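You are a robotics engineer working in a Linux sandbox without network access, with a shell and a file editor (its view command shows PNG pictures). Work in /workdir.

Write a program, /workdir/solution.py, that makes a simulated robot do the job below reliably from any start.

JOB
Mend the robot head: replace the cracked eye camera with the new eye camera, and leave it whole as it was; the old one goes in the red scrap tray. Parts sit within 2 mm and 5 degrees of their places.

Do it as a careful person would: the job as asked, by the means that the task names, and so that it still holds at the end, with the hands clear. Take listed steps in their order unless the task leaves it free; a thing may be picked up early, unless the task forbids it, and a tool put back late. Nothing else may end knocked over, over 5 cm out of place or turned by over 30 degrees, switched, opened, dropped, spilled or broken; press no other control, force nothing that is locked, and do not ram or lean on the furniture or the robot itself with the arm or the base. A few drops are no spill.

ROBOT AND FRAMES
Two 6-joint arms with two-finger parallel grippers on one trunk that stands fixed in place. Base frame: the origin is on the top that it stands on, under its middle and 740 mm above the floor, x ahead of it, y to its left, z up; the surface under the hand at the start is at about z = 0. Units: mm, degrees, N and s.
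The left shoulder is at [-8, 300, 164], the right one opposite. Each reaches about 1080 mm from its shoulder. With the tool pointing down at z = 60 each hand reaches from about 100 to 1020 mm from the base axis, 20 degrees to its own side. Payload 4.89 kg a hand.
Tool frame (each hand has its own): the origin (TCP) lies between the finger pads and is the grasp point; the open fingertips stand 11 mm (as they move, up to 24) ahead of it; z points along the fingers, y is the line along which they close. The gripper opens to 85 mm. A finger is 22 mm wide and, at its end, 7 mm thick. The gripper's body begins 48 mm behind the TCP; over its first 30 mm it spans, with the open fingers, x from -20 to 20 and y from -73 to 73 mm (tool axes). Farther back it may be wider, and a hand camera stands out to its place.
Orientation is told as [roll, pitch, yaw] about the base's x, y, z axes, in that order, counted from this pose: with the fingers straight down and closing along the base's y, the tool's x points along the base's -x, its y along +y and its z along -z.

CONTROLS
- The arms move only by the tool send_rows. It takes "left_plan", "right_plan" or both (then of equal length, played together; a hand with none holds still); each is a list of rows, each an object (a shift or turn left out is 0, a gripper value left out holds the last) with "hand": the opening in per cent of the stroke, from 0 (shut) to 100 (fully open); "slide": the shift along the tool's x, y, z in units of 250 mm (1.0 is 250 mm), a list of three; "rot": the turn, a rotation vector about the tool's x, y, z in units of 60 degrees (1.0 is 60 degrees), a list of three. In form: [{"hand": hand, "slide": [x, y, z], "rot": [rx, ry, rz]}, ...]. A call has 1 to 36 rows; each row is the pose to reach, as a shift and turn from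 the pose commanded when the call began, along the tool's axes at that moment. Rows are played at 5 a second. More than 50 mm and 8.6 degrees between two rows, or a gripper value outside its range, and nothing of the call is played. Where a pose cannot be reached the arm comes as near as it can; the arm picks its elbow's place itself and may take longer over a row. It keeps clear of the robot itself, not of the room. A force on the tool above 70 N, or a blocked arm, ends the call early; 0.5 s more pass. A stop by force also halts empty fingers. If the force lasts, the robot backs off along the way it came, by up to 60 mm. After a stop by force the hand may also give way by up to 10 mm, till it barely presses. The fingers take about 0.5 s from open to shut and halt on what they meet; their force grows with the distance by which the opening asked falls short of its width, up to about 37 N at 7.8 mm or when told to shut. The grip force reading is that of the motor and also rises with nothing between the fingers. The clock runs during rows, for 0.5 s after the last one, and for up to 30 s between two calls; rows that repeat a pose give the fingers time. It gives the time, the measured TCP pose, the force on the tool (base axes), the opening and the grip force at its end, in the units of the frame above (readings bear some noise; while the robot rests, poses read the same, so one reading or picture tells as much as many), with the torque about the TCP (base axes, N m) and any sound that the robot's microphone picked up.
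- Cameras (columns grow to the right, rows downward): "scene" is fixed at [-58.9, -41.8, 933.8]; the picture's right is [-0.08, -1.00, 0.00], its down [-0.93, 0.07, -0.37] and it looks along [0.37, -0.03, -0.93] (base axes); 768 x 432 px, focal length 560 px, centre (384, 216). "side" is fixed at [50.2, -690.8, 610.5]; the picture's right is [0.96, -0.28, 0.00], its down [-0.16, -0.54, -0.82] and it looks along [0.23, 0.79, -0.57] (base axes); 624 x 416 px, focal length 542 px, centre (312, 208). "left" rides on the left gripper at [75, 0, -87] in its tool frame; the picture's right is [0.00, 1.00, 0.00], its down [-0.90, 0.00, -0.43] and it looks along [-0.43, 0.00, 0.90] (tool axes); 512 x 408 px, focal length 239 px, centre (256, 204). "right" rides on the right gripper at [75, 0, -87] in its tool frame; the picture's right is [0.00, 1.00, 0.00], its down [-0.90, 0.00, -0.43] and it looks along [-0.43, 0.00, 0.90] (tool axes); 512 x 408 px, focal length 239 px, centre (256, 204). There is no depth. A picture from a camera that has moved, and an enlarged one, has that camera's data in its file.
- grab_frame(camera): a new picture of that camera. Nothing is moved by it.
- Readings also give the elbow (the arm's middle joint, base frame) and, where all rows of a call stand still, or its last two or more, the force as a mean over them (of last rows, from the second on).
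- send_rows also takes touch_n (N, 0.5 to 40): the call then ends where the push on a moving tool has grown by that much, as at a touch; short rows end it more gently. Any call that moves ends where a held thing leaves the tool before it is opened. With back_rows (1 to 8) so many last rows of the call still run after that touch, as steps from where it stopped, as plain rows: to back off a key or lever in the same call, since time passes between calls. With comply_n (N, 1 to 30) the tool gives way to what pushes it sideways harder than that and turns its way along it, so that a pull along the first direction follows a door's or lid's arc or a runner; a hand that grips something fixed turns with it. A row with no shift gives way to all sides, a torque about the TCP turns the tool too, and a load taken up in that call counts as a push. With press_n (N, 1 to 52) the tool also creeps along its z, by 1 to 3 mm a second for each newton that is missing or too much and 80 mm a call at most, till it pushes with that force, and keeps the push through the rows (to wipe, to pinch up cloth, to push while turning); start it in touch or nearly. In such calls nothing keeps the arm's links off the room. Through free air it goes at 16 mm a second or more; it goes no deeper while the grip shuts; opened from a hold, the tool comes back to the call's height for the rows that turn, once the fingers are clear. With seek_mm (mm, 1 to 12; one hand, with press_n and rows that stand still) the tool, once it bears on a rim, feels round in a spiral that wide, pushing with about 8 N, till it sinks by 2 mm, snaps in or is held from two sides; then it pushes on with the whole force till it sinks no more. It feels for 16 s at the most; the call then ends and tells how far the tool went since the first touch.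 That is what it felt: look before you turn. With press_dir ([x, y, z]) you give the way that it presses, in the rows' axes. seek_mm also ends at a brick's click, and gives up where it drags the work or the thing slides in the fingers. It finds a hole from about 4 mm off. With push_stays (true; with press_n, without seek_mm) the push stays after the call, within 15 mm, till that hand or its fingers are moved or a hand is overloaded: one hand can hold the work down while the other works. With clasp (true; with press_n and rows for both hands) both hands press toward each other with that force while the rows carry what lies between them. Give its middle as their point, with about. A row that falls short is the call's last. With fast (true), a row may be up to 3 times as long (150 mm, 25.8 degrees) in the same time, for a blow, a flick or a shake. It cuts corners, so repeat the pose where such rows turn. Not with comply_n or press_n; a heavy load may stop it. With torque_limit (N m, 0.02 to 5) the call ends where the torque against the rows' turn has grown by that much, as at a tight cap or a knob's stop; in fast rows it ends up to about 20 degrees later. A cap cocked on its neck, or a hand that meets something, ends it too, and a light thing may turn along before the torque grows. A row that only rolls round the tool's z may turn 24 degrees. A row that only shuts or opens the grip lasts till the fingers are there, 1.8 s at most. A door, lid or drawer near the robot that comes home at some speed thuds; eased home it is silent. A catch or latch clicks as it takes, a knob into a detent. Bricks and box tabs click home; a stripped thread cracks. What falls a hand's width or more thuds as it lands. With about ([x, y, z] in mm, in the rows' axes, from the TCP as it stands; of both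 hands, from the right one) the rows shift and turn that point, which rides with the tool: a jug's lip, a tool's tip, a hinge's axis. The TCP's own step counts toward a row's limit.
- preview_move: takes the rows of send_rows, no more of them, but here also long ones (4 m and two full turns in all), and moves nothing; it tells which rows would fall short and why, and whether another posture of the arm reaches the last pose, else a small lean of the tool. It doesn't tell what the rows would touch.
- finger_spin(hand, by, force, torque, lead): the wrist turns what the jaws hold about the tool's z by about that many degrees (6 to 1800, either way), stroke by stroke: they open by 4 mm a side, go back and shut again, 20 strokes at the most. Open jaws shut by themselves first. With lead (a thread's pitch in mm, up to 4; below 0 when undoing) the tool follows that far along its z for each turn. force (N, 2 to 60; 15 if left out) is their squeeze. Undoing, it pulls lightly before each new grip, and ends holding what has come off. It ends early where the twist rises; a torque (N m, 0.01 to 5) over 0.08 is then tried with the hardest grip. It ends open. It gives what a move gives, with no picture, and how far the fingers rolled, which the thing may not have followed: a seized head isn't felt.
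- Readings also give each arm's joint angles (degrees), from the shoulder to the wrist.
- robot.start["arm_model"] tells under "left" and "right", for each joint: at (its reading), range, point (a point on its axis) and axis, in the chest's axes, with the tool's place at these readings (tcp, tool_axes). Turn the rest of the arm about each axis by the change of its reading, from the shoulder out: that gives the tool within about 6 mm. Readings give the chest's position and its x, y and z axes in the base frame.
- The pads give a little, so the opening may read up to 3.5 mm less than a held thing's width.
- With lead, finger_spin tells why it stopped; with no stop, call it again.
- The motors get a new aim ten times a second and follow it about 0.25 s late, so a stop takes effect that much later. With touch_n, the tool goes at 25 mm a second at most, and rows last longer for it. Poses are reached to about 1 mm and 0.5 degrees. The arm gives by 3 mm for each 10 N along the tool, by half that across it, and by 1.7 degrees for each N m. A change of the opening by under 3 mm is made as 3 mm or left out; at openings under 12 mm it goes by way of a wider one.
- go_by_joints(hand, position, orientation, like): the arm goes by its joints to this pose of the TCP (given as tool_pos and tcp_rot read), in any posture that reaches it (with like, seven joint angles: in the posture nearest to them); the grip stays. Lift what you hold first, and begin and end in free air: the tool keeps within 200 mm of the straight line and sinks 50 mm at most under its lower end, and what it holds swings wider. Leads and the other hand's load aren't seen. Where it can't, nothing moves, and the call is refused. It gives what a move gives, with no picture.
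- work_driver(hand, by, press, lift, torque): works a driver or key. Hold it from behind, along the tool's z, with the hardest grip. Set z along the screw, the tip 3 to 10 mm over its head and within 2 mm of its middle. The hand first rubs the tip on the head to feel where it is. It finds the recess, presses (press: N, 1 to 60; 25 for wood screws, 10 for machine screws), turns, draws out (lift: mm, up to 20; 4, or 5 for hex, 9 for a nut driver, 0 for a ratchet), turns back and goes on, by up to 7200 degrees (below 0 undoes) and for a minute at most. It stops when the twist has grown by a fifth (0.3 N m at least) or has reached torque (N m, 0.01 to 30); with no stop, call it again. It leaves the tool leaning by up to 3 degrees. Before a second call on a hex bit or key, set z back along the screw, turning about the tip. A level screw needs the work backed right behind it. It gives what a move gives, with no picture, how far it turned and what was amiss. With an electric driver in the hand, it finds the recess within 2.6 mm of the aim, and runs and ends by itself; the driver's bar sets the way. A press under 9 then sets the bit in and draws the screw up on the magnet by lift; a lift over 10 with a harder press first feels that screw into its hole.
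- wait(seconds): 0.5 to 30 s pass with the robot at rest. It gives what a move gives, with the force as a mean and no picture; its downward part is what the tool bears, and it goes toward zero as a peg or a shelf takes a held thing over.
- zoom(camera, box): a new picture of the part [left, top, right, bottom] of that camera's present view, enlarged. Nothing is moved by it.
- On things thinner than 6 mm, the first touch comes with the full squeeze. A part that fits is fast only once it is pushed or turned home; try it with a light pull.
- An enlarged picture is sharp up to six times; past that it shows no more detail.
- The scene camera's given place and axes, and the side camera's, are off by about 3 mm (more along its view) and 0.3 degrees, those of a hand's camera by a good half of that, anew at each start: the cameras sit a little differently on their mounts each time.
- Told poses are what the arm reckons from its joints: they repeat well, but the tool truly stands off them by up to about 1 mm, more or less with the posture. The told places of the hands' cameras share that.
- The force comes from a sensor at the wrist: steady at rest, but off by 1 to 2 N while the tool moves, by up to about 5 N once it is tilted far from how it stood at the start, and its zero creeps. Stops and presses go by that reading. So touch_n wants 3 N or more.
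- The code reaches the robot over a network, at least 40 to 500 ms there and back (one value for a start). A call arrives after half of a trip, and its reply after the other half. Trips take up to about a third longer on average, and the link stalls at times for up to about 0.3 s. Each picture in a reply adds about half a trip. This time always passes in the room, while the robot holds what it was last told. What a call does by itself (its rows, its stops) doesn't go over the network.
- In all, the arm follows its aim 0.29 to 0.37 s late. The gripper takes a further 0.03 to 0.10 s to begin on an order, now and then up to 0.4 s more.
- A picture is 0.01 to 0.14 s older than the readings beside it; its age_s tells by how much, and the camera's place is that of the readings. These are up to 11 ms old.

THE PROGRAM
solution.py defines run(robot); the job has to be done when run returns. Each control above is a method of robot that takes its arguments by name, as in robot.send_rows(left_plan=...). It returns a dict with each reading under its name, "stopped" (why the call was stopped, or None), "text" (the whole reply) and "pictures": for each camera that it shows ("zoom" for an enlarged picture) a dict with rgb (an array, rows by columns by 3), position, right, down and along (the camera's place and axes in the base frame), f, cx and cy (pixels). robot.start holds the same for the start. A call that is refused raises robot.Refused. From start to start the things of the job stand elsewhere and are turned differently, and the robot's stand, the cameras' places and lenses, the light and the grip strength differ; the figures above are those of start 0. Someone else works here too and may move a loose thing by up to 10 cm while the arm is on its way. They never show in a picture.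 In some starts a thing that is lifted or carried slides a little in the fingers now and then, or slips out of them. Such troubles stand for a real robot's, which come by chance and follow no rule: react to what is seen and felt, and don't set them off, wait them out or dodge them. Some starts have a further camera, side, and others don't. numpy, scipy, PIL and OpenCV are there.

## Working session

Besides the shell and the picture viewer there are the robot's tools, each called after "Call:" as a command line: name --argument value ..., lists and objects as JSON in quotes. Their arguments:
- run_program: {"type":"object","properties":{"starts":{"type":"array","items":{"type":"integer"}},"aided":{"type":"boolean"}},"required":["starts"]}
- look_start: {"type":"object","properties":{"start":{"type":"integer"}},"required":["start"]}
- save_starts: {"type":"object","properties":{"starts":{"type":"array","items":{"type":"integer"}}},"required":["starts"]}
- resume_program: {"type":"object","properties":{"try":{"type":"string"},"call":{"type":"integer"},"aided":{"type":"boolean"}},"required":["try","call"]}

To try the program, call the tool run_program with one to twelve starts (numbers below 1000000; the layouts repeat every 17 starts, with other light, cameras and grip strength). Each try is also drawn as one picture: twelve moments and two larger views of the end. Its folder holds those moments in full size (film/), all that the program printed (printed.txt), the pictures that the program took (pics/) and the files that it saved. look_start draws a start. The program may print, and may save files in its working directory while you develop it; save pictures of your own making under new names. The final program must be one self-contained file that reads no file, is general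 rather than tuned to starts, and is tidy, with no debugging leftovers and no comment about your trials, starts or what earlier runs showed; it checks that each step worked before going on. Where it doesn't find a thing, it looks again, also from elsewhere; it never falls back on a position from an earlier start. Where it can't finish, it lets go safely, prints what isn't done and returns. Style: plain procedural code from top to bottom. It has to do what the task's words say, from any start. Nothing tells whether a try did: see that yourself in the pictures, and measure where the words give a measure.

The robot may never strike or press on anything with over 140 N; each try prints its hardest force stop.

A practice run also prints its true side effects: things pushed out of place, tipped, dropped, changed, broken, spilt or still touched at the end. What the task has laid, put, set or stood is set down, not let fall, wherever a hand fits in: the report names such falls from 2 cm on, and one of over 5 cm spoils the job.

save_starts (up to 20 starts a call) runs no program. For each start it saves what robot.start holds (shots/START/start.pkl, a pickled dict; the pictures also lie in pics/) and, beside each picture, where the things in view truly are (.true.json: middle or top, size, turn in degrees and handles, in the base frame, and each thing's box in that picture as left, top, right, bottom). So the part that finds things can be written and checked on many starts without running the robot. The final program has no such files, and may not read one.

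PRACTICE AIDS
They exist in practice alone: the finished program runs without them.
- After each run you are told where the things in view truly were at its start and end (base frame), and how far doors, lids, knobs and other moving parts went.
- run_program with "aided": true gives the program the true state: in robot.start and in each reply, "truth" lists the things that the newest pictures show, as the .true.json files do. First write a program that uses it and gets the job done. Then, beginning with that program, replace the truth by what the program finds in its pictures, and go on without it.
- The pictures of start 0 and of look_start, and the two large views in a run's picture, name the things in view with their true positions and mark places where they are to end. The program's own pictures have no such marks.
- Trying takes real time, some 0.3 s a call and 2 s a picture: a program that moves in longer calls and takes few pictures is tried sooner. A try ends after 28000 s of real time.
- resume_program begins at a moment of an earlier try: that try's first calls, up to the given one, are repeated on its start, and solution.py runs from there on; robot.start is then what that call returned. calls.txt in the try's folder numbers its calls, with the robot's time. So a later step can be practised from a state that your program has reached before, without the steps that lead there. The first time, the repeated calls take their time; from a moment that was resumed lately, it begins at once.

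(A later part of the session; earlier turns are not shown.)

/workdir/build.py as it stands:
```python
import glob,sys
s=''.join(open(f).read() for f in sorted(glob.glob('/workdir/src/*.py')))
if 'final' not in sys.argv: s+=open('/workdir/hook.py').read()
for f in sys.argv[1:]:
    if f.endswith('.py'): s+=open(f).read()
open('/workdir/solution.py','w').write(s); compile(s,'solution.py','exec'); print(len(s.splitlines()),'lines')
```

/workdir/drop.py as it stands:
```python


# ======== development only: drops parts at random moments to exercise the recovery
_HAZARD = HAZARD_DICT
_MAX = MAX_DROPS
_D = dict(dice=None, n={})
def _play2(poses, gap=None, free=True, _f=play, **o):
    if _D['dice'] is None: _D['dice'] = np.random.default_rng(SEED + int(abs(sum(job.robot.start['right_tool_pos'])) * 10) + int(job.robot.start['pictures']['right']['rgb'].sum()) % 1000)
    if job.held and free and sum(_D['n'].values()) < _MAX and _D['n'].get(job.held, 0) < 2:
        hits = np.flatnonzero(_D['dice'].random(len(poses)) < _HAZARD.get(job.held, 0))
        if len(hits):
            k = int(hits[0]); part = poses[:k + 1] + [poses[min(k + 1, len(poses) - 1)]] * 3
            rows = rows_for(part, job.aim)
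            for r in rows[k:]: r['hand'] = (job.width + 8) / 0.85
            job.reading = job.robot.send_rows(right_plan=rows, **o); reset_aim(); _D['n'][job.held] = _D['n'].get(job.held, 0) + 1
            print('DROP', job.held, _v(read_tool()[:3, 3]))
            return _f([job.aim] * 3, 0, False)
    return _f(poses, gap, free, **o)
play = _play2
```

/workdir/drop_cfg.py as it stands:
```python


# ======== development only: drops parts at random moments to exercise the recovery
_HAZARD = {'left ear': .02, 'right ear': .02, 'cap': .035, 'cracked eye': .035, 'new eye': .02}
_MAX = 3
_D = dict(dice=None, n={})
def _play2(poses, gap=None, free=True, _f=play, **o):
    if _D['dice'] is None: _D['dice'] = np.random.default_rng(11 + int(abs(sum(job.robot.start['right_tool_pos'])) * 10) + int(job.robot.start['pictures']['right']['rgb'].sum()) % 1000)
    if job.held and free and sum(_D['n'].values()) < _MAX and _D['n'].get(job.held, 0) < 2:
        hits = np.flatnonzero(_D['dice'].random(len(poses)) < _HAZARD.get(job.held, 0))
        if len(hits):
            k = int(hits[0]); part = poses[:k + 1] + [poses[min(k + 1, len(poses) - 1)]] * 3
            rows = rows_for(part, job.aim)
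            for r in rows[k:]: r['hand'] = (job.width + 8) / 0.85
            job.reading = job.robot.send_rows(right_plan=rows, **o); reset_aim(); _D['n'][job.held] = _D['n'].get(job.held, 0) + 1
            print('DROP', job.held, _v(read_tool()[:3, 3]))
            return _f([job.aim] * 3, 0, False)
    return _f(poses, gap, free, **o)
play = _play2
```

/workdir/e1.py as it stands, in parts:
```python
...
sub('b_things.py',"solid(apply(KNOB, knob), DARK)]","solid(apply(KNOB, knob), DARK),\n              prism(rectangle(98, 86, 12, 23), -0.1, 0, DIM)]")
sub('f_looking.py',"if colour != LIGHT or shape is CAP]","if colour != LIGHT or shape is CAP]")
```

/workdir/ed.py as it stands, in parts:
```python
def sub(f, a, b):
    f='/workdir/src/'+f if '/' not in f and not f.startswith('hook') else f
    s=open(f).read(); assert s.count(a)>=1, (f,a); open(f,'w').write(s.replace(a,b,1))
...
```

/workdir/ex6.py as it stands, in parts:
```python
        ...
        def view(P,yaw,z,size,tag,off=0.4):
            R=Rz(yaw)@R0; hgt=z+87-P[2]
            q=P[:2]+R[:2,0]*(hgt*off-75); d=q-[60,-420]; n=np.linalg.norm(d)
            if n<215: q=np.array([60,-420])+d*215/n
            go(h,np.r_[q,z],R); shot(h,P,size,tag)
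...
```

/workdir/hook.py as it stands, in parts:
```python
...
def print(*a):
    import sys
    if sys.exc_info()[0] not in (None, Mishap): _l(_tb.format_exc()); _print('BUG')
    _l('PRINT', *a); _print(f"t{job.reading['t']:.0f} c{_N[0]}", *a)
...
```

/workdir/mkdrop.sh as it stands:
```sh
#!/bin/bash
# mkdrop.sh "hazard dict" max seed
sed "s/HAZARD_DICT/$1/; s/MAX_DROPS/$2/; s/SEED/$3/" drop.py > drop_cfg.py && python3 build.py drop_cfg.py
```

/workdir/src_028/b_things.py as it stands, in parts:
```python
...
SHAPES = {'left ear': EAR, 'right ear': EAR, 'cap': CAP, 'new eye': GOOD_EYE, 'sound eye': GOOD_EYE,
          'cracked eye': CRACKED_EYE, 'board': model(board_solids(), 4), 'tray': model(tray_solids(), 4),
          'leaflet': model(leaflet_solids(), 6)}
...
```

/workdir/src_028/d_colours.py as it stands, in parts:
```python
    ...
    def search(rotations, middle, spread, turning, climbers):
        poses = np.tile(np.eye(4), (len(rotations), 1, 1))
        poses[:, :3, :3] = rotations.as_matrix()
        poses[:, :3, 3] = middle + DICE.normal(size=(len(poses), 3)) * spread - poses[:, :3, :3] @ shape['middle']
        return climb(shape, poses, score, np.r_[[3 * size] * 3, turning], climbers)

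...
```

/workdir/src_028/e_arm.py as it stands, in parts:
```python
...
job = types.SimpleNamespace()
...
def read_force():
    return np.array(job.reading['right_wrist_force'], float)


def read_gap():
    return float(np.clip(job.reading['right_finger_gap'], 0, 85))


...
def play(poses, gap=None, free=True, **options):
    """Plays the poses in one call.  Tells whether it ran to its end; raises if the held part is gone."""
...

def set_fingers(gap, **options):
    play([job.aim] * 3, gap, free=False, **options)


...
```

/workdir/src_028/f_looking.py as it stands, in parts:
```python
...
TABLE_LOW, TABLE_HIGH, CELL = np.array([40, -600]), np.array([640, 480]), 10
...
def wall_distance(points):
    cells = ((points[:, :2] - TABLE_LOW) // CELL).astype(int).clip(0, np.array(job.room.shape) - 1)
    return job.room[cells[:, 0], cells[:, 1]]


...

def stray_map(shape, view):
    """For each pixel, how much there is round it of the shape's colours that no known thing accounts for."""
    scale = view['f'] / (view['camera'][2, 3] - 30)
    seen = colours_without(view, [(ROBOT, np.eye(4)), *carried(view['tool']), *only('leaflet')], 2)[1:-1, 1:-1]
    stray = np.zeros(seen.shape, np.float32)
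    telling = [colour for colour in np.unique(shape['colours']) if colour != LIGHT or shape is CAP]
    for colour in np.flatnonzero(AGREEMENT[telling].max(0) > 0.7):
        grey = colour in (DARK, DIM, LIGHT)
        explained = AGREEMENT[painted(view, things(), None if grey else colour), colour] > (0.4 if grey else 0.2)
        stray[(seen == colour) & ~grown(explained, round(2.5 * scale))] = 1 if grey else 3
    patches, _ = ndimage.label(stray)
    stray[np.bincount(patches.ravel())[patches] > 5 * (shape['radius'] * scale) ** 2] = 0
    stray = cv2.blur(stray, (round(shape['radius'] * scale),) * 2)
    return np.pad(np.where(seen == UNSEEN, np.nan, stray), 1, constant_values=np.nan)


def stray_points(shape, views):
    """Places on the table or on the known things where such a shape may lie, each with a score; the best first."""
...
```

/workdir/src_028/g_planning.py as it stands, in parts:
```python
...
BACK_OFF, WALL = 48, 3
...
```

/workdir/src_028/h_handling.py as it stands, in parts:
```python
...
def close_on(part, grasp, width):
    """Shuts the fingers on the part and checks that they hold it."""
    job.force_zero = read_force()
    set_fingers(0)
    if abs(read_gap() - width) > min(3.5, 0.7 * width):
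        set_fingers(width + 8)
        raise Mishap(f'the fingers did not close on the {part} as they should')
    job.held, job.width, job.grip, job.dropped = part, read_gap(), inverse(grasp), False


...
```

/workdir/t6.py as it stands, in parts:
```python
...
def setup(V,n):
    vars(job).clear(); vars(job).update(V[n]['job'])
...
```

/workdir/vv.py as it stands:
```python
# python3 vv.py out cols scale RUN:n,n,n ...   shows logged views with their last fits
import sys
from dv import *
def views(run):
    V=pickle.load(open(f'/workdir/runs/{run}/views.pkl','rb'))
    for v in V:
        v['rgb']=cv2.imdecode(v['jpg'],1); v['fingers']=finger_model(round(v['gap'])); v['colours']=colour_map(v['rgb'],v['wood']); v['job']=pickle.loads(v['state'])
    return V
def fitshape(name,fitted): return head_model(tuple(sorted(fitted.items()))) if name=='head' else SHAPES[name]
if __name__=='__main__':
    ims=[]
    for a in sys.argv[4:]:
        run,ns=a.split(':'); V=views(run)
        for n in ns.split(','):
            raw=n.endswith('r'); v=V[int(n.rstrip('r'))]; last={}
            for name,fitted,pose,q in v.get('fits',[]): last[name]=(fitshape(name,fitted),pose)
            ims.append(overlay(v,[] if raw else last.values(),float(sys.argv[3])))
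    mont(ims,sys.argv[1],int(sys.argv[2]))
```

```bash
cd /workdir && awk -F'[][]' '{split($2,a," "); if (a[1]>=345 && a[1]<=385) print}' runs/029_start63/log.txt | cut -c1-420;  awk -F'[][]' '{split($2,a," "); if (a[1]>=283 && a[1]<=345) print}' runs/029_start63/log.txt | grep -v play | cut -c1-200
```

```text
[346 c277]    play n4  {'touch_n': 7} to 425.0 -194.5 72.5 -0.3 0.8 -70.2 err -0.1 0.0 -0.2 0.1d F 0.0 -0.6 0.4 T 0.08 -0.01 0.03 gap 29.9/None 31.8N
[346 c279]   grip right ear view 53 use 0 -0.2 -0.5 25.4 -0.5 0.7 89.7
[348 c280]    play n2  {'touch_n': 7} to 425.0 -194.5 49.6 -0.5 0.7 -70.3 err -0.0 -0.1 0.3 0.3d F 0.2 -0.5 0.3 T 0.07 0.02 0.03 gap 29.9/None 31.9N
[351 c281]    play n18 C {'touch_n': 3} to 425.0 -194.5 33.6 -0.5 0.7 -70.3 err 0.1 -0.0 3.2 0.3d F 0.1 -1.0 0.9 T 0.14 -0.01 0.02 gap 29.9/None 31.8N stopped in row 16 (right hand): the force on the tool changed by as much as was asked; the
[353 c282]    play n3 C  to 425.1 -194.5 36.8 -0.3 0.8 -70.1 err 0.0 0.0 -0.1 0.0d F 0.0 -0.9 0.4 T 0.12 -0.01 0.02 gap 40.7/40.9 0.0N
[355 c283]    play n8   to 425.6 -195.0 84.8 -0.3 0.8 -70.1 err -0.1 0.4 0.1 0.0d F -0.1 -0.9 -0.2 T 0.12 -0.02 -0.01 gap 40.7/None 0.1N
[355 c284]   fit left ear views [54] q 0.92 -> 425.1 -194.1 11.6 0.7 0.2 -159.7 moved 0.9 0.8
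[355 c284] > pull_out cap
[355 c285]   grasp cap use 0 width 40 gap 51 in part 0.0 -12.0 63.5 0.0 0.0 90.0 lean 0
[358 c287]    play n3   to 425.5 -194.6 170.2 -0.3 0.8 -70.1 err 0.4 -0.1 -0.2 0.0d F -0.6 -0.8 -0.4 T 0.12 -0.09 0.00 gap 40.7/None 0.0N
[361 c288]    play n8   to 220.8 0.1 170.2 0.1 0.0 -69.1 err 1.3 0.6 0.3 0.3d F 0.0 -1.0 -0.3 T 0.15 -0.01 0.02 gap 50.8/51 0.1N
[361 c289]   fit head views [55] q 0.86 -> 225.1 -11.5 -0.3 0.1 0.0 -159.1 moved 0.6 0.1
[362 c290]    play n2  {'touch_n': 7} to 220.8 -0.1 156.8 0.0 -0.1 -69.1 err 0.4 0.0 0.3 0.2d F 0.4 -0.5 0.2 T 0.08 0.05 0.02 gap 50.8/None 0.1N
[362 c291]   fit head views [56] q 0.85 -> 225.3 -11.3 -0.4 0.1 0.0 -159.1 moved 0.5 0.1
[362 c292]   fit cap views [57] q 0.88 -> 225.3 -11.3 71.3 0.0 -0.1 -159.2 moved 0.1 0.1
[364 c293]    play n2  {'touch_n': 7} to 221.0 0.0 134.7 0.0 -0.1 -69.1 err 0.2 0.2 -0.3 0.2d F 0.1 -0.5 0.3 T 0.07 0.01 0.02 gap 50.8/None 0.0N
[365 c294]    play n3 C  to 221.0 0.1 134.6 0.0 -0.1 -69.1 err 0.1 0.0 0.2 0.1d F 0.5 -0.7 0.1 T 0.24 0.04 0.02 gap 40.0/0 31.6N stops so far: 1, the hardest at 70 N stopped in row 1 (right hand): the force on the tool passed its limit at 70 N (the reading
[367 c295]    play n1 C  to 221.1 0.1 134.8 0.0 -0.1 -69.2 err 0.1 0.0 -0.1 0.1d F 0.6 -0.8 0.1 T 0.13 0.14 0.01 gap 40.0/None 2.1N stops so far: 1, the hardest at 70 N
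[370 c296]    play n11  {'touch_n': 10} to 221.1 0.1 180.8 0.0 -0.1 -69.2 err -0.1 -0.3 0.1 0.1d F 0.2 -0.5 -1.6 T 0.09 0.03 0.00 gap 40.0/None 1.2N stops so far: 1, the hardest at 70 N
[370 c298] > set_down
[371 c300]    play n2   to 221.0 -0.2 189.2 0.0 -0.0 -69.2 err 0.2 0.1 0.2 0.0d F 0.5 -1.1 -2.1 T 0.16 0.07 0.00 gap 40.0/None 2.0N stops so far: 1, the hardest at 70 N
[375 c301]    play n14   to 331.1 -364.3 189.2 0.0 0.0 -70.0 err -0.3 0.1 0.1 0.2d F -0.7 -0.4 -1.7 T 0.07 -0.08 0.01 gap 40.0/None 1.8N stops so far: 1, the hardest at 70 N
[379 c302]    play n4  {'touch_n': 7} to 331.1 -364.3 98.6 0.0 0.0 -70.0 err 0.1 0.3 0.5 0.1d F 0.0 -0.7 -0.5 T 0.11 0.00 0.02 gap 40.0/None 2.1N stops so far: 1, the hardest at 70 N
[379 c304]   grip cap view 59 use 0 0.0 -12.7 63.6 0.2 -1.1 90.3
[382 c305]    play n2  {'touch_n': 7} to 330.8 -363.6 75.7 0.2 -1.1 -69.7 err 0.4 0.2 0.2 0.4d F 0.2 -0.8 -0.9 T 0.13 0.03 0.03 gap 40.0/None 2.2N stops so far: 1, the hardest at 70 N
[283 c215] PRINT DROP right ear 263.8 -19.7 171.1
[286 c217] PRINT Trouble: the right ear slipped out of the fingers.
[286 c217] > recover
[288 c220] > survey
[295 c232]   fit head views [40, 41, 42] q 0.82 -> 225.6 -11.2 -0.2 0.0 0.2 -159.2 moved 0.6 0.3
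[295 c232]   fit tray views [40, 41, 42] q 0.77 -> 177.2 208.2 -0.9 -0.2 0.3 109.4 moved 1.0 0.4
[295 c232]   fit board views [40, 41, 42] q 0.88 -> 184.0 -212.1 -0.8 0.4 0.0 -81.9 moved 0.8 0.4
[295 c232]   fit leaflet views [40, 41, 42] q 0.91 -> 482.9 107.4 3.2 -0.5 -0.1 -86.4 moved 3.2 0.6
[295 c232] > locate right ear
[295 c232]   stray ['269.6 -12.9 124.0 s0.28', '199.5 -34.6 123.6 s0.09']
[308 c248]   stray ['275.6 -20.1 123.9 s0.23', '206.4 -46.7 123.7 s0.13']
[308 c248] > examine right ear
[317 c260]   fit head views [47, 48, 49] q 0.79 -> 225.2 -11.0 -0.1 -0.0 0.1 -159.1 moved 0.4 0.1
[317 c260]   loose at 275.6 -20.1 123.9
[317 c260]   fit left ear views [47, 48, 49] q 0.94 -> 263.6 -19.8 113.3 -0.4 -0.1 -159.7 moved 0.0 0.0
[317 c260] > pick_up right ear
[317 c261]   grasp right ear use 0 width 30 gap 41 in part 0.0 0.0 25.1 0.0 0.0 90.0 lean 0
[328 c266]   fit left ear views [50] q 0.92 -> 263.7 -19.8 113.0 -0.0 -0.6 -159.5 moved 0.4 0.6
[336 c271]   grip right ear view 51 use 0 -0.2 -0.5 25.3 -0.3 0.8 89.8
[336 c273] > set_down
```

```bash
cd /workdir && awk -F'[][]' '{split($2,a," "); if (a[1]>=270 && a[1]<=420) print}' runs/029_start65/log.txt | grep -E "grip|grasp|PRINT|> |new eye|preview" | cut -c1-200 | uniq -c -f3 | head -50;  grep -E "q 0\.[0-5]|PRINT|examine" runs/029_start67/log.txt | cut -c1-160;  grep -E -A12 "DROP new eye 148" runs/029_start62/log.txt | cut -c1-200
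```

```text
      1 [280 c177]   fit head views [31, 32, 33] q 0.80 -> 311.0 -59.5 -0.4 0.1 0.0 -69.8 moved 0.4 0.1
      1 [280 c177]   fit tray views [31, 32, 33] q 0.74 -> 194.7 124.3 -0.6 0.1 0.3 105.8 moved 0.7 0.3
      1 [280 c177]   fit board views [31, 32, 33] q 0.88 -> 217.1 -329.7 -1.2 0.5 -0.0 -72.1 moved 1.2 0.5
      1 [280 c177]   fit leaflet views [31, 32, 33] q 0.92 -> 539.6 -73.0 0.3 -0.1 -0.5 -82.0 moved 0.3 0.5
      1 [280 c177] > locate new eye
      1 [280 c177] > examine new eye
      1 [295 c189]   fit new eye views [34, 35, 36] q 0.92 -> 272.9 -239.8 12.0 132.9 89.1 -48.8 moved 0.0 0.0
      1 [295 c189] > make_handy new eye
      1 [295 c190]   grasp new eye use 2 width 30 gap 41 in part -14.6 -6.0 0.0 0.0 -90.0 0.0 lean 1
      1 [295 c190] > pick_up new eye
      1 [295 c191]   grasp new eye use 2 width 30 gap 41 in part -14.6 -6.0 0.0 0.0 -90.0 0.0 lean 1
      1 [308 c195]   fit new eye views [37] q 0.94 -> 273.0 -239.5 11.7 143.6 89.5 -38.2 moved 0.5 0.4
      1 [318 c200]   grip new eye view 38 use 2 -15.3 -5.6 0.8 -24.9 -89.1 24.7
      1 [318 c208]    preview: right hand would fall short: row 33 (row 33: the arm would meet the robot's body; short by 9.0 mm and 0.0 degrees; no cl
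      1 [318 c225]    preview: right hand would fall short: row 19, 20, 21, 22, 23, 24 (row 19: the arm would meet the robot's body; short by 15.0 mm a
      1 [318 c233] PRINT Trouble: there is no place to set the new eye down.
      1 [318 c233] > recover
      1 [358 c236] > survey
      1 [374 c249]   fit head views [39, 40, 41] q 0.76 -> 310.8 -59.6 -0.0 0.1 -0.0 -69.9 moved 0.2 0.1
      1 [374 c249]   fit tray views [39, 40, 41] q 0.72 -> 194.9 124.2 -0.9 0.3 0.3 105.6 moved 0.9 0.5
      1 [374 c249]   fit board views [39, 40, 41] q 0.88 -> 217.0 -329.3 -0.7 0.5 0.1 -72.0 moved 0.8 0.5
      1 [374 c249]   fit leaflet views [39, 40, 41] q 0.82 -> 539.2 -73.1 1.0 -0.2 -0.5 -81.9 moved 1.1 0.5
      1 [374 c249] > make_handy new eye
      1 [374 c251] > set_down
      1 [390 c256]   grip new eye view 43 use 2 -15.4 -5.6 0.7 -24.0 -88.9 23.8
      1 [402 c261]   fit new eye views [44] q 0.94 -> 327.1 85.3 11.6 7.6 89.5 127.8 moved 0.9 0.4
      1 [402 c262]   grasp new eye use 1 width 30 gap 41 in part -16.3 -6.0 6.5 0.0 55.0 180.0 lean 35
      1 [402 c262] > pick_up new eye
      1 [402 c263]   grasp new eye use 1 width 30 gap 41 in part -16.3 -6.0 6.5 0.0 55.0 180.0 lean 35
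      1 [419 c269]   fit new eye views [45] q 0.96 -> 327.1 85.1 11.6 -60.1 89.9 60.4 moved 0.2 0.5
[17 c14]   fit leaflet views [0, 1, 2] q 0.53 -> 604.8 -140.0 0.3 0.0 0.1 -91.0 moved 7.1 0.4
[38 c30] > examine new eye
[190 c125] PRINT DROP right ear 319.5 -42.8 182.6
[194 c127] PRINT Trouble: the right ear slipped out of the fingers.
[208 c142] > examine right ear
[250 c166] PRINT DROP cap 359.1 -124.6 181.4
[254 c168] PRINT Trouble: the cap slipped out of the fingers.
[268 c183] > examine cap
[310 c209] PRINT DROP cap 359.4 -123.9 190.9
[314 c211] PRINT Trouble: the cap slipped out of the fingers.
[328 c226] > examine cap
[351 c242]   fit cap views [44, 45, 46] q 0.34 -> 269.5 -659.9 68.7 -127.7 -28.8 -135.6 moved 0.0 0.0
[351 c242] > examine cap
[369 c254]   fit cap views [47, 48, 49] q 0.39 -> 402.8 -666.3 58.4 -152.1 9.1 177.9 moved 0.0 0.0
[394 c270] > examine cap
[821 c534] PRINT The head is mended and the cracked eye is in the tray.
[160 c122] PRINT DROP new eye 148.1 -139.1 35.3
[162 c123]    play n3 C  to 148.1 -139.1 35.3 0.1 -1.1 -23.9 err 0.0 0.0 0.0 0.0d F 0.4 -0.1 0.7 T 0.02 0.06 0.01 gap 30.0/0 43.6N
[162 c124]   grip new eye view 24 use 2 23.9 -5.7 1.9 -2.8 87.0 -2.5
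[162 c126] > set_down
[166 c128]    play n3  {'touch_n': 10} to 148.1 -139.1 70.7 0.1 -1.1 -23.9 err 0.3 -0.4 -0.3 0.0d F 0.5 0.1 0.3 T 0.00 0.09 0.01 gap 30.0/None 44.0N
[172 c129]    play n11  {'touch_n': 10} to 166.6 -19.2 70.7 -0.3 -3.0 -100.1 err -0.4 0.7 -0.2 0.4d F -0.3 0.0 0.5 T 0.00 -0.04 0.00 gap 30.0/None 43.5N
[172 c131]   grip new eye view 26 use 2 23.9 -5.6 0.1 -162.8 89.6 -162.4
[175 c132]    play n2  {'touch_n': 7} to 166.4 -21.0 47.7 -0.4 0.4 -100.1 err 0.3 0.1 -0.1 0.2d F 0.1 0.3 0.6 T -0.04 0.01 0.02 gap 30.0/None 43.9N
[179 c133]    play n17 C {'touch_n': 3} to 166.4 -21.0 31.7 -0.4 0.4 -100.1 err 0.5 0.4 4.2 0.2d F -0.3 0.2 1.7 T 0.00 -0.03 0.02 gap 30.0/None 43.8N stopped in row 14 (right hand): the force on the t
[180 c134]    play n3 C  to 166.9 -20.6 35.9 -0.4 0.3 -100.0 err 0.0 0.0 0.0 0.0d F -0.2 0.4 1.3 T -0.04 -0.02 0.01 gap 40.7/41.0 0.2N
[182 c135]    play n8   to 167.2 -20.9 83.9 -0.4 0.3 -100.0 err -0.6 -0.2 -0.2 0.0d F -0.4 0.8 0.0 T -0.11 -0.04 -0.01 gap 40.7/None 0.1N
[182 c136]   fit new eye views [27] q 0.95 -> 172.9 -21.6 12.1 59.5 -89.2 -159.5 moved 0.5 0.9
[182 c137]   grasp new eye use 2 width 30 gap 41 in part 14.6 -6.0 0.0 -0.0 90.0 0.0 lean 1
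```

```bash
cd /workdir && grep -E "stray|examine|locate|fit cap views \[.*,|survey" runs/029_start67/log.txt runs/026_start50/log.txt runs/029_start62/log.txt runs/028_start60/log.txt runs/027_start52/log.txt runs/028_start61/log.txt -h | grep -v "new eye" | cut -c1-200; python3 vv.py m1.png 3 0.9 029_start67:38r,39r,40r
```

```text
[8 c2] > survey
[38 c30]   stray ['225.0 -345.0 11.0 s0.56', '505.0 55.0 11.0 s0.13', '315.2 -137.5 81.3 s0.09']
[197 c130] > survey
[208 c142] > locate right ear
[208 c142]   stray ['425.0 5.0 12.3 s0.46', '505.0 65.0 12.3 s0.15', '319.4 -122.7 23.1 s0.12']
[208 c142] > examine right ear
[257 c171] > survey
[268 c183] > locate cap
[268 c183]   stray ['359.9 -104.0 104.5 s0.36', '265.0 -595.0 31.3 s0.32', '365.0 -595.0 31.3 s0.32', '445.0 -75.0 31.3 s0.27', '485.0 95.0 31.3 s0.17']
[268 c183] > examine cap
[283 c195]   fit cap views [36, 37, 38] q 0.84 -> 371.7 -123.7 71.6 -0.0 -0.0 -90.8 moved 0.0 0.0
[318 c214] > survey
[328 c226] > locate cap
[328 c226]   stray ['255.0 -595.0 31.3 s0.33', '355.0 -595.0 31.3 s0.31', '333.8 -106.7 131.6 s0.29', '445.0 -75.0 31.3 s0.25', '416.3 -137.0 102.9 s0.17']
[328 c226] > examine cap
[351 c242]   fit cap views [44, 45, 46] q 0.34 -> 269.5 -659.9 68.7 -127.7 -28.8 -135.6 moved 0.0 0.0
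[351 c242] > examine cap
[369 c254]   fit cap views [47, 48, 49] q 0.39 -> 402.8 -666.3 58.4 -152.1 9.1 177.9 moved 0.0 0.0
[394 c270]   stray ['359.7 -81.9 102.9 s0.41', '515.0 -65.0 31.3 s0.27', '435.0 -115.0 31.3 s0.25', '377.1 -171.9 102.7 s0.25', '505.0 55.0 31.3 s0.23']
[394 c270] > examine cap
[408 c282]   fit cap views [54, 55, 56] q 0.83 -> 371.7 -123.8 71.5 0.1 0.1 -90.6 moved 0.0 0.0
[7 c2] > survey
[28 c30]   stray ['215.0 -355.0 11.0 s0.56', '505.0 45.0 11.0 s0.08']
[290 c249] > survey
[297 c261] > locate cap
[297 c261]   stray ['505.0 35.0 31.3 s0.42', '505.0 -175.0 31.3 s0.40', '505.0 -65.0 31.3 s0.36', '265.0 -595.0 31.3 s0.33', '389.2 -82.6 142.3 s0.33']
[297 c261] > examine cap
[307 c273]   fit cap views [54, 55, 56] q 0.51 -> 552.6 26.9 61.3 177.1 41.4 -101.0 moved 0.0 0.0
[307 c273] > examine cap
[331 c289]   fit cap views [57, 58, 59] q 0.57 -> 546.8 -190.0 64.8 140.0 1.7 91.3 moved 0.0 0.0
[331 c289] > examine cap
[345 c301]   fit cap views [60, 61, 62] q 0.13 -> 419.2 -79.5 171.8 123.6 -50.1 95.8 moved 0.0 0.0
[366 c318]   stray ['505.0 -25.0 31.3 s0.46', '505.0 -175.0 31.3 s0.41', '545.0 -285.0 31.3 s0.33', '495.0 65.0 31.3 s0.22']
[366 c318] > examine cap
[381 c332]   fit cap views [67, 68, 69] q 0.59 -> 538.4 -56.0 59.7 119.3 0.3 91.1 moved 0.0 0.0
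[381 c332] > examine cap
[402 c347]   fit cap views [70, 71, 72] q 0.46 -> 552.9 -219.3 64.6 -154.3 -10.0 -70.2 moved 0.0 0.0
[402 c347] > examine cap
[416 c359]   fit cap views [73, 74, 75] q 0.50 -> 535.3 43.7 67.6 133.5 -11.4 91.4 moved 0.0 0.0
[416 c359] > survey
[444 c387]   stray ['55.0 -165.0 31.3 s0.56', '45.0 -285.0 31.3 s0.43', '225.0 -595.0 31.3 s0.32', '325.0 -595.0 31.3 s0.32', '425.0 -595.0 31.3 s0.23']
[444 c387] > examine cap
[456 c399]   fit cap views [83, 84, 85] q 0.91 -> 46.0 -135.3 -0.5 -0.3 0.1 -79.5 moved 0.0 0.0
[7 c2] > survey
[30 c30]   stray ['319.5 -264.9 19.6 s0.55', '290.7 -58.2 22.4 s0.13', '355.0 -285.0 11.0 s0.09']
[116 c87] > survey
[125 c99]   stray ['165.0 -135.0 11.0 s0.60', '291.2 -58.5 22.2 s0.15']
[422 c312] > survey
[429 c324] > locate cap
[429 c324]   stray ['315.0 -435.0 31.3 s0.53', '225.0 -595.0 31.3 s0.32', '325.0 -595.0 31.3 s0.32', '425.0 -595.0 31.3 s0.25', '375.0 -505.0 31.3 s0.17']
[429 c324] > examine cap
[444 c337]   fit cap views [61, 62, 63] q 0.90 -> 314.2 -468.0 -0.1 0.1 -0.1 -97.0 moved 0.0 0.0
[7 c2] > survey
[34 c30]   stray ['216.5 -198.0 21.7 s0.55']
[137 c89] > survey
[148 c101]   stray ['315.0 -175.0 11.0 s0.51']
[300 c202] > survey
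[308 c214] > locate left ear
[308 c214]   stray ['335.0 95.0 12.3 s0.44']
[308 c214] > examine left ear
[394 c273] > survey
[404 c285] > locate cap
[404 c285]   stray ['278.1 -56.2 103.0 s0.46', '245.0 -595.0 31.3 s0.33', '355.0 -595.0 31.3 s0.32', '585.0 115.0 31.3 s0.25', '585.0 255.0 31.3 s0.21']
[404 c285] > examine cap
[417 c297]   fit cap views [56, 57, 58] q 0.95 -> 254.3 -49.2 71.9 -0.1 -0.1 -72.0 moved 0.0 0.0
[512 c355] > examine cracked eye
[7 c2] > survey
[41 c31]   stray ['198.4 -218.9 20.6 s0.54']
[238 c159] > survey
[247 c171] > locate cap
[247 c171]   stray ['221.9 -10.1 103.3 s0.50', '133.8 -17.7 42.5 s0.20', '255.0 35.0 31.3 s0.17', '245.0 -65.0 31.3 s0.11']
[247 c171] > examine cap
[261 c183]   fit cap views [33, 34, 35] q 0.96 -> 200.2 -8.7 75.5 4.7 0.0 -105.5 moved 0.0 0.0
[7 c2] > survey
[26 c30]   stray ['193.3 -322.2 21.0 s0.56', '307.0 -96.2 122.7 s0.22', '311.4 -145.5 122.8 s0.13']
[317 c263] > survey
[324 c275] > locate cap
[324 c275]   stray ['365.0 -495.0 31.3 s0.45', '435.0 -555.0 31.3 s0.13', '395.0 475.0 31.3 s0.12', '345.0 -405.0 31.3 s0.09']
[324 c275] > examine cap
[338 c288]   fit cap views [58, 59, 60] q 0.92 -> 382.2 -498.6 -0.4 0.0 -0.0 -138.9 moved 0.0 0.0
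```

View /workdir/m1.png

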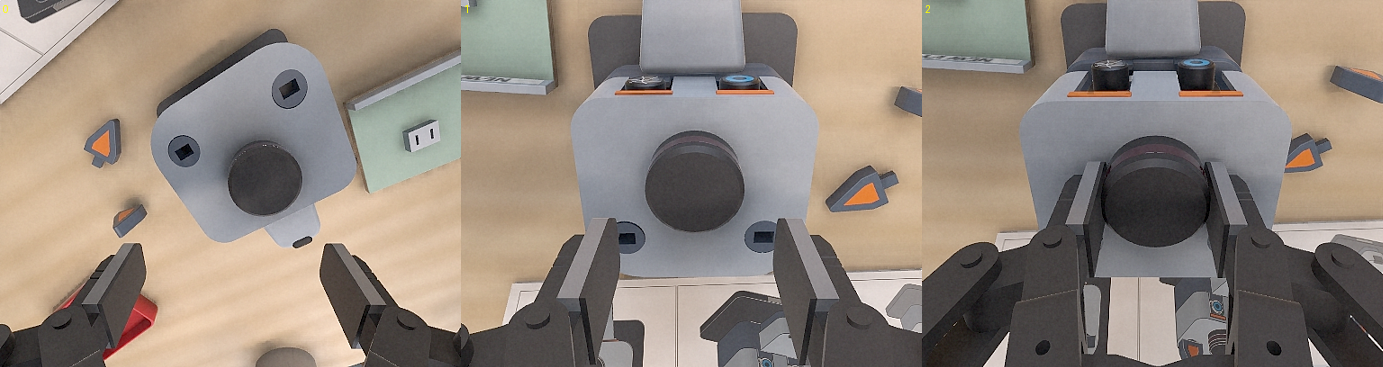

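```bash
cd /workdir && cat > t31.py <<'E'
from t6 import *
import re
for run in ('029_start67','026_start50','029_start62','028_start60','027_start52','028_start61','029_start64','029_start63'):
    L=open(f'runs/{run}/log.txt').read().splitlines(); V=views(run); last=None
    for i,l in enumerate(L):
        m=re.search(r'fit head views \[(.*)\]',l)
        if m and m[1].count(',')>=2 and 'survey' in ''.join(L[max(0,i-14):i]) : last=[int(x) for x in m[1].split(',')]
        m=re.search(r'> locate (.*)',l)
        if m and last and last[0]>3:
            part=m[1]; setup(V,last[-1]+1); job.places=dict(job.places); job.places.pop(part,None)
            pts=stray_points(SHAPES[part],[V[n] for n in last])
            print(run,part,last,[(np.round(p).astype(int).tolist(),round(float(s),2)) for p,s in pts[:4]])
E
python3 t31.py > /tmp/a.txt; cat > e2.py <<'E'
from ed import *
sub('f_looking.py','''def stray_map(shape, view):''','''def open_ground(view):
    """Which pixels look at the table's plane where it is neither walled off nor beyond the far and side edges."""
    pixels = np.dstack(np.indices(view['rgb'].shape[:2])[::-1]).reshape(-1, 2)
    rays = np.c_[(pixels - view['centre']) / view['f'], np.ones(len(pixels))] @ view['camera'][:3, :3].T
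    points = view['camera'][:3, 3] + rays * view['camera'][2, 3] / (-rays[:, 2:]).clip(0.01)
    within = (points[:, 1] > TABLE_LOW[1]) & (points[:, 1] < TABLE_HIGH[1])
    return (within & (wall_distance(points) > 0)).reshape(view['rgb'].shape[:2])


def stray_map(shape, view):''')
sub('f_looking.py','''    stray = cv2.blur(stray, (round''','''    stray = cv2.blur(stray * open_ground(view), (round''')
sub('h_handling.py','''    """Shuts the fingers on the part and checks that they hold it."""
    job.force_zero = read_force()
    set_fingers(0)
    if abs(read_gap() - width) > min(3.5, 0.7 * width):''','''    """Shuts the fingers on the part, the last bit slowly, and checks that they hold it."""
    job.force_zero = read_force()
    if width > WALL:
        set_fingers(width + 1.5)
    if not set_fingers(0) or abs(read_gap() - width) > min(3.5, 0.7 * width):''')
sub('e_arm.py','''def set_fingers(gap, **options):
    play([job.aim] * 3, gap, free=False, **options)''','''def set_fingers(gap):
    return play([job.aim] * 3, gap, free=False)''')
E
python3 e2.py; grep -n "set_fingers(" src/*.py | grep -v "def "; python3 t31.py > /tmp/b.txt; paste -d'\n' /tmp/a.txt /tmp/b.txt
```

```text
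src/e_arm.py:178:        set_fingers(job.width + 6)
src/h_handling.py:10:        set_fingers(width + 1.5)
src/h_handling.py:11:    if not set_fingers(0) or abs(read_gap() - width) > min(3.5, 0.7 * width):
src/h_handling.py:12:        set_fingers(width + 8)
src/h_handling.py:20:    set_fingers(gap)
src/i_job.py:140:        set_fingers(20)
029_start67 right ear [24, 25, 26] [([425, 5, 12], 0.46), ([505, 65, 12], 0.15), ([319, -123, 23], 0.12)]
029_start67 right ear [24, 25, 26] [([425, 5, 12], 0.46), ([319, -123, 23], 0.12)]
029_start67 cap [33, 34, 35] [([360, -104, 104], 0.36), ([265, -595, 31], 0.32), ([365, -595, 31], 0.32), ([445, -75, 31], 0.27)]
029_start67 cap [33, 34, 35] [([360, -104, 104], 0.36), ([445, -75, 31], 0.24), ([485, -265, 31], 0.12)]
029_start67 cap [41, 42, 43] [([255, -595, 31], 0.33), ([355, -595, 31], 0.31), ([334, -107, 132], 0.29), ([445, -75, 31], 0.25)]
029_start67 cap [41, 42, 43] [([334, -107, 132], 0.29), ([455, -85, 31], 0.22), ([416, -137, 103], 0.17), ([485, -265, 31], 0.12)]
026_start50 cap [51, 52, 53] [([505, 35, 31], 0.42), ([505, -175, 31], 0.4), ([505, -65, 31], 0.36), ([265, -595, 31], 0.33)]
026_start50 cap [51, 52, 53] []
029_start62 new eye [17, 18, 19] [([165, -135, 11], 0.6), ([291, -59, 22], 0.15)]
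029_start62 new eye [17, 18, 19] [([165, -135, 11], 0.6), ([291, -59, 22], 0.15)]
029_start62 cap [58, 59, 60] [([315, -435, 31], 0.53), ([225, -595, 31], 0.32), ([325, -595, 31], 0.32), ([425, -595, 31], 0.25)]
029_start62 cap [58, 59, 60] [([315, -435, 31], 0.53), ([305, -525, 31], 0.27), ([395, -485, 31], 0.08)]
028_start60 new eye [17, 18, 19] [([315, -175, 11], 0.51)]
028_start60 new eye [17, 18, 19] [([315, -175, 11], 0.51)]
028_start60 left ear [38, 39, 40] [([335, 95, 12], 0.44)]
028_start60 left ear [38, 39, 40] [([335, 95, 12], 0.44)]
028_start60 cap [53, 54, 55] [([278, -56, 103], 0.46), ([245, -595, 31], 0.33), ([355, -595, 31], 0.32), ([585, 115, 31], 0.25)]
028_start60 cap [53, 54, 55] [([278, -56, 103], 0.46), ([325, -25, 31], 0.2), ([195, -31, 43], 0.1)]
027_start52 cap [30, 31, 32] [([222, -10, 103], 0.5), ([134, -18, 43], 0.2), ([255, 35, 31], 0.17), ([245, -65, 31], 0.11)]
027_start52 cap [30, 31, 32] [([222, -10, 103], 0.5), ([134, -18, 43], 0.2), ([255, 35, 31], 0.17), ([245, -65, 31], 0.11)]
028_start61 cap [55, 56, 57] [([365, -495, 31], 0.45), ([435, -555, 31], 0.13), ([395, 475, 31], 0.12), ([345, -405, 31], 0.09)]
028_start61 cap [55, 56, 57] [([365, -495, 31], 0.45), ([435, -555, 31], 0.13), ([345, -405, 31], 0.09)]
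029_start64 new eye [12, 13, 14] [([305, -185, 11], 0.49)]
029_start64 new eye [12, 13, 14] [([305, -185, 11], 0.49)]
029_start64 new eye [20, 21, 22] [([345, -175, 11], 0.54)]
029_start64 new eye [20, 21, 22] [([345, -175, 11], 0.54)]
029_start64 right ear [45, 46, 47] [([229, -58, 125], 0.51), ([255, -108, 124], 0.16)]
029_start64 right ear [45, 46, 47] [([229, -58, 125], 0.51), ([255, -108, 124], 0.16)]
029_start63 new eye [17, 18, 19] [([255, -175, 11], 0.6), ([228, -177, 37], 0.15), ([212, 40, 81], 0.12)]
029_start63 new eye [17, 18, 19] [([255, -175, 11], 0.6), ([228, -177, 37], 0.15), ([212, 40, 81], 0.12)]
029_start63 right ear [40, 41, 42] [([270, -13, 124], 0.28), ([200, -35, 124], 0.09)]
029_start63 right ear [40, 41, 42] [([270, -13, 124], 0.28), ([200, -35, 124], 0.09)]
029_start63 right ear [85, 86, 87] [([355, -95, 12], 0.6), ([335, -125, 12], 0.08)]
029_start63 right ear [85, 86, 87] [([355, -95, 12], 0.6), ([335, -125, 12], 0.08)]
```

```bash
cd /workdir && awk 'length>120' src/*.py; ./mkdrop.sh "{'left ear': .005, 'right ear': .005, 'cap': .03, 'cracked eye': .04, 'new eye': .004}" 3 23
```

```text
1915 lines
```

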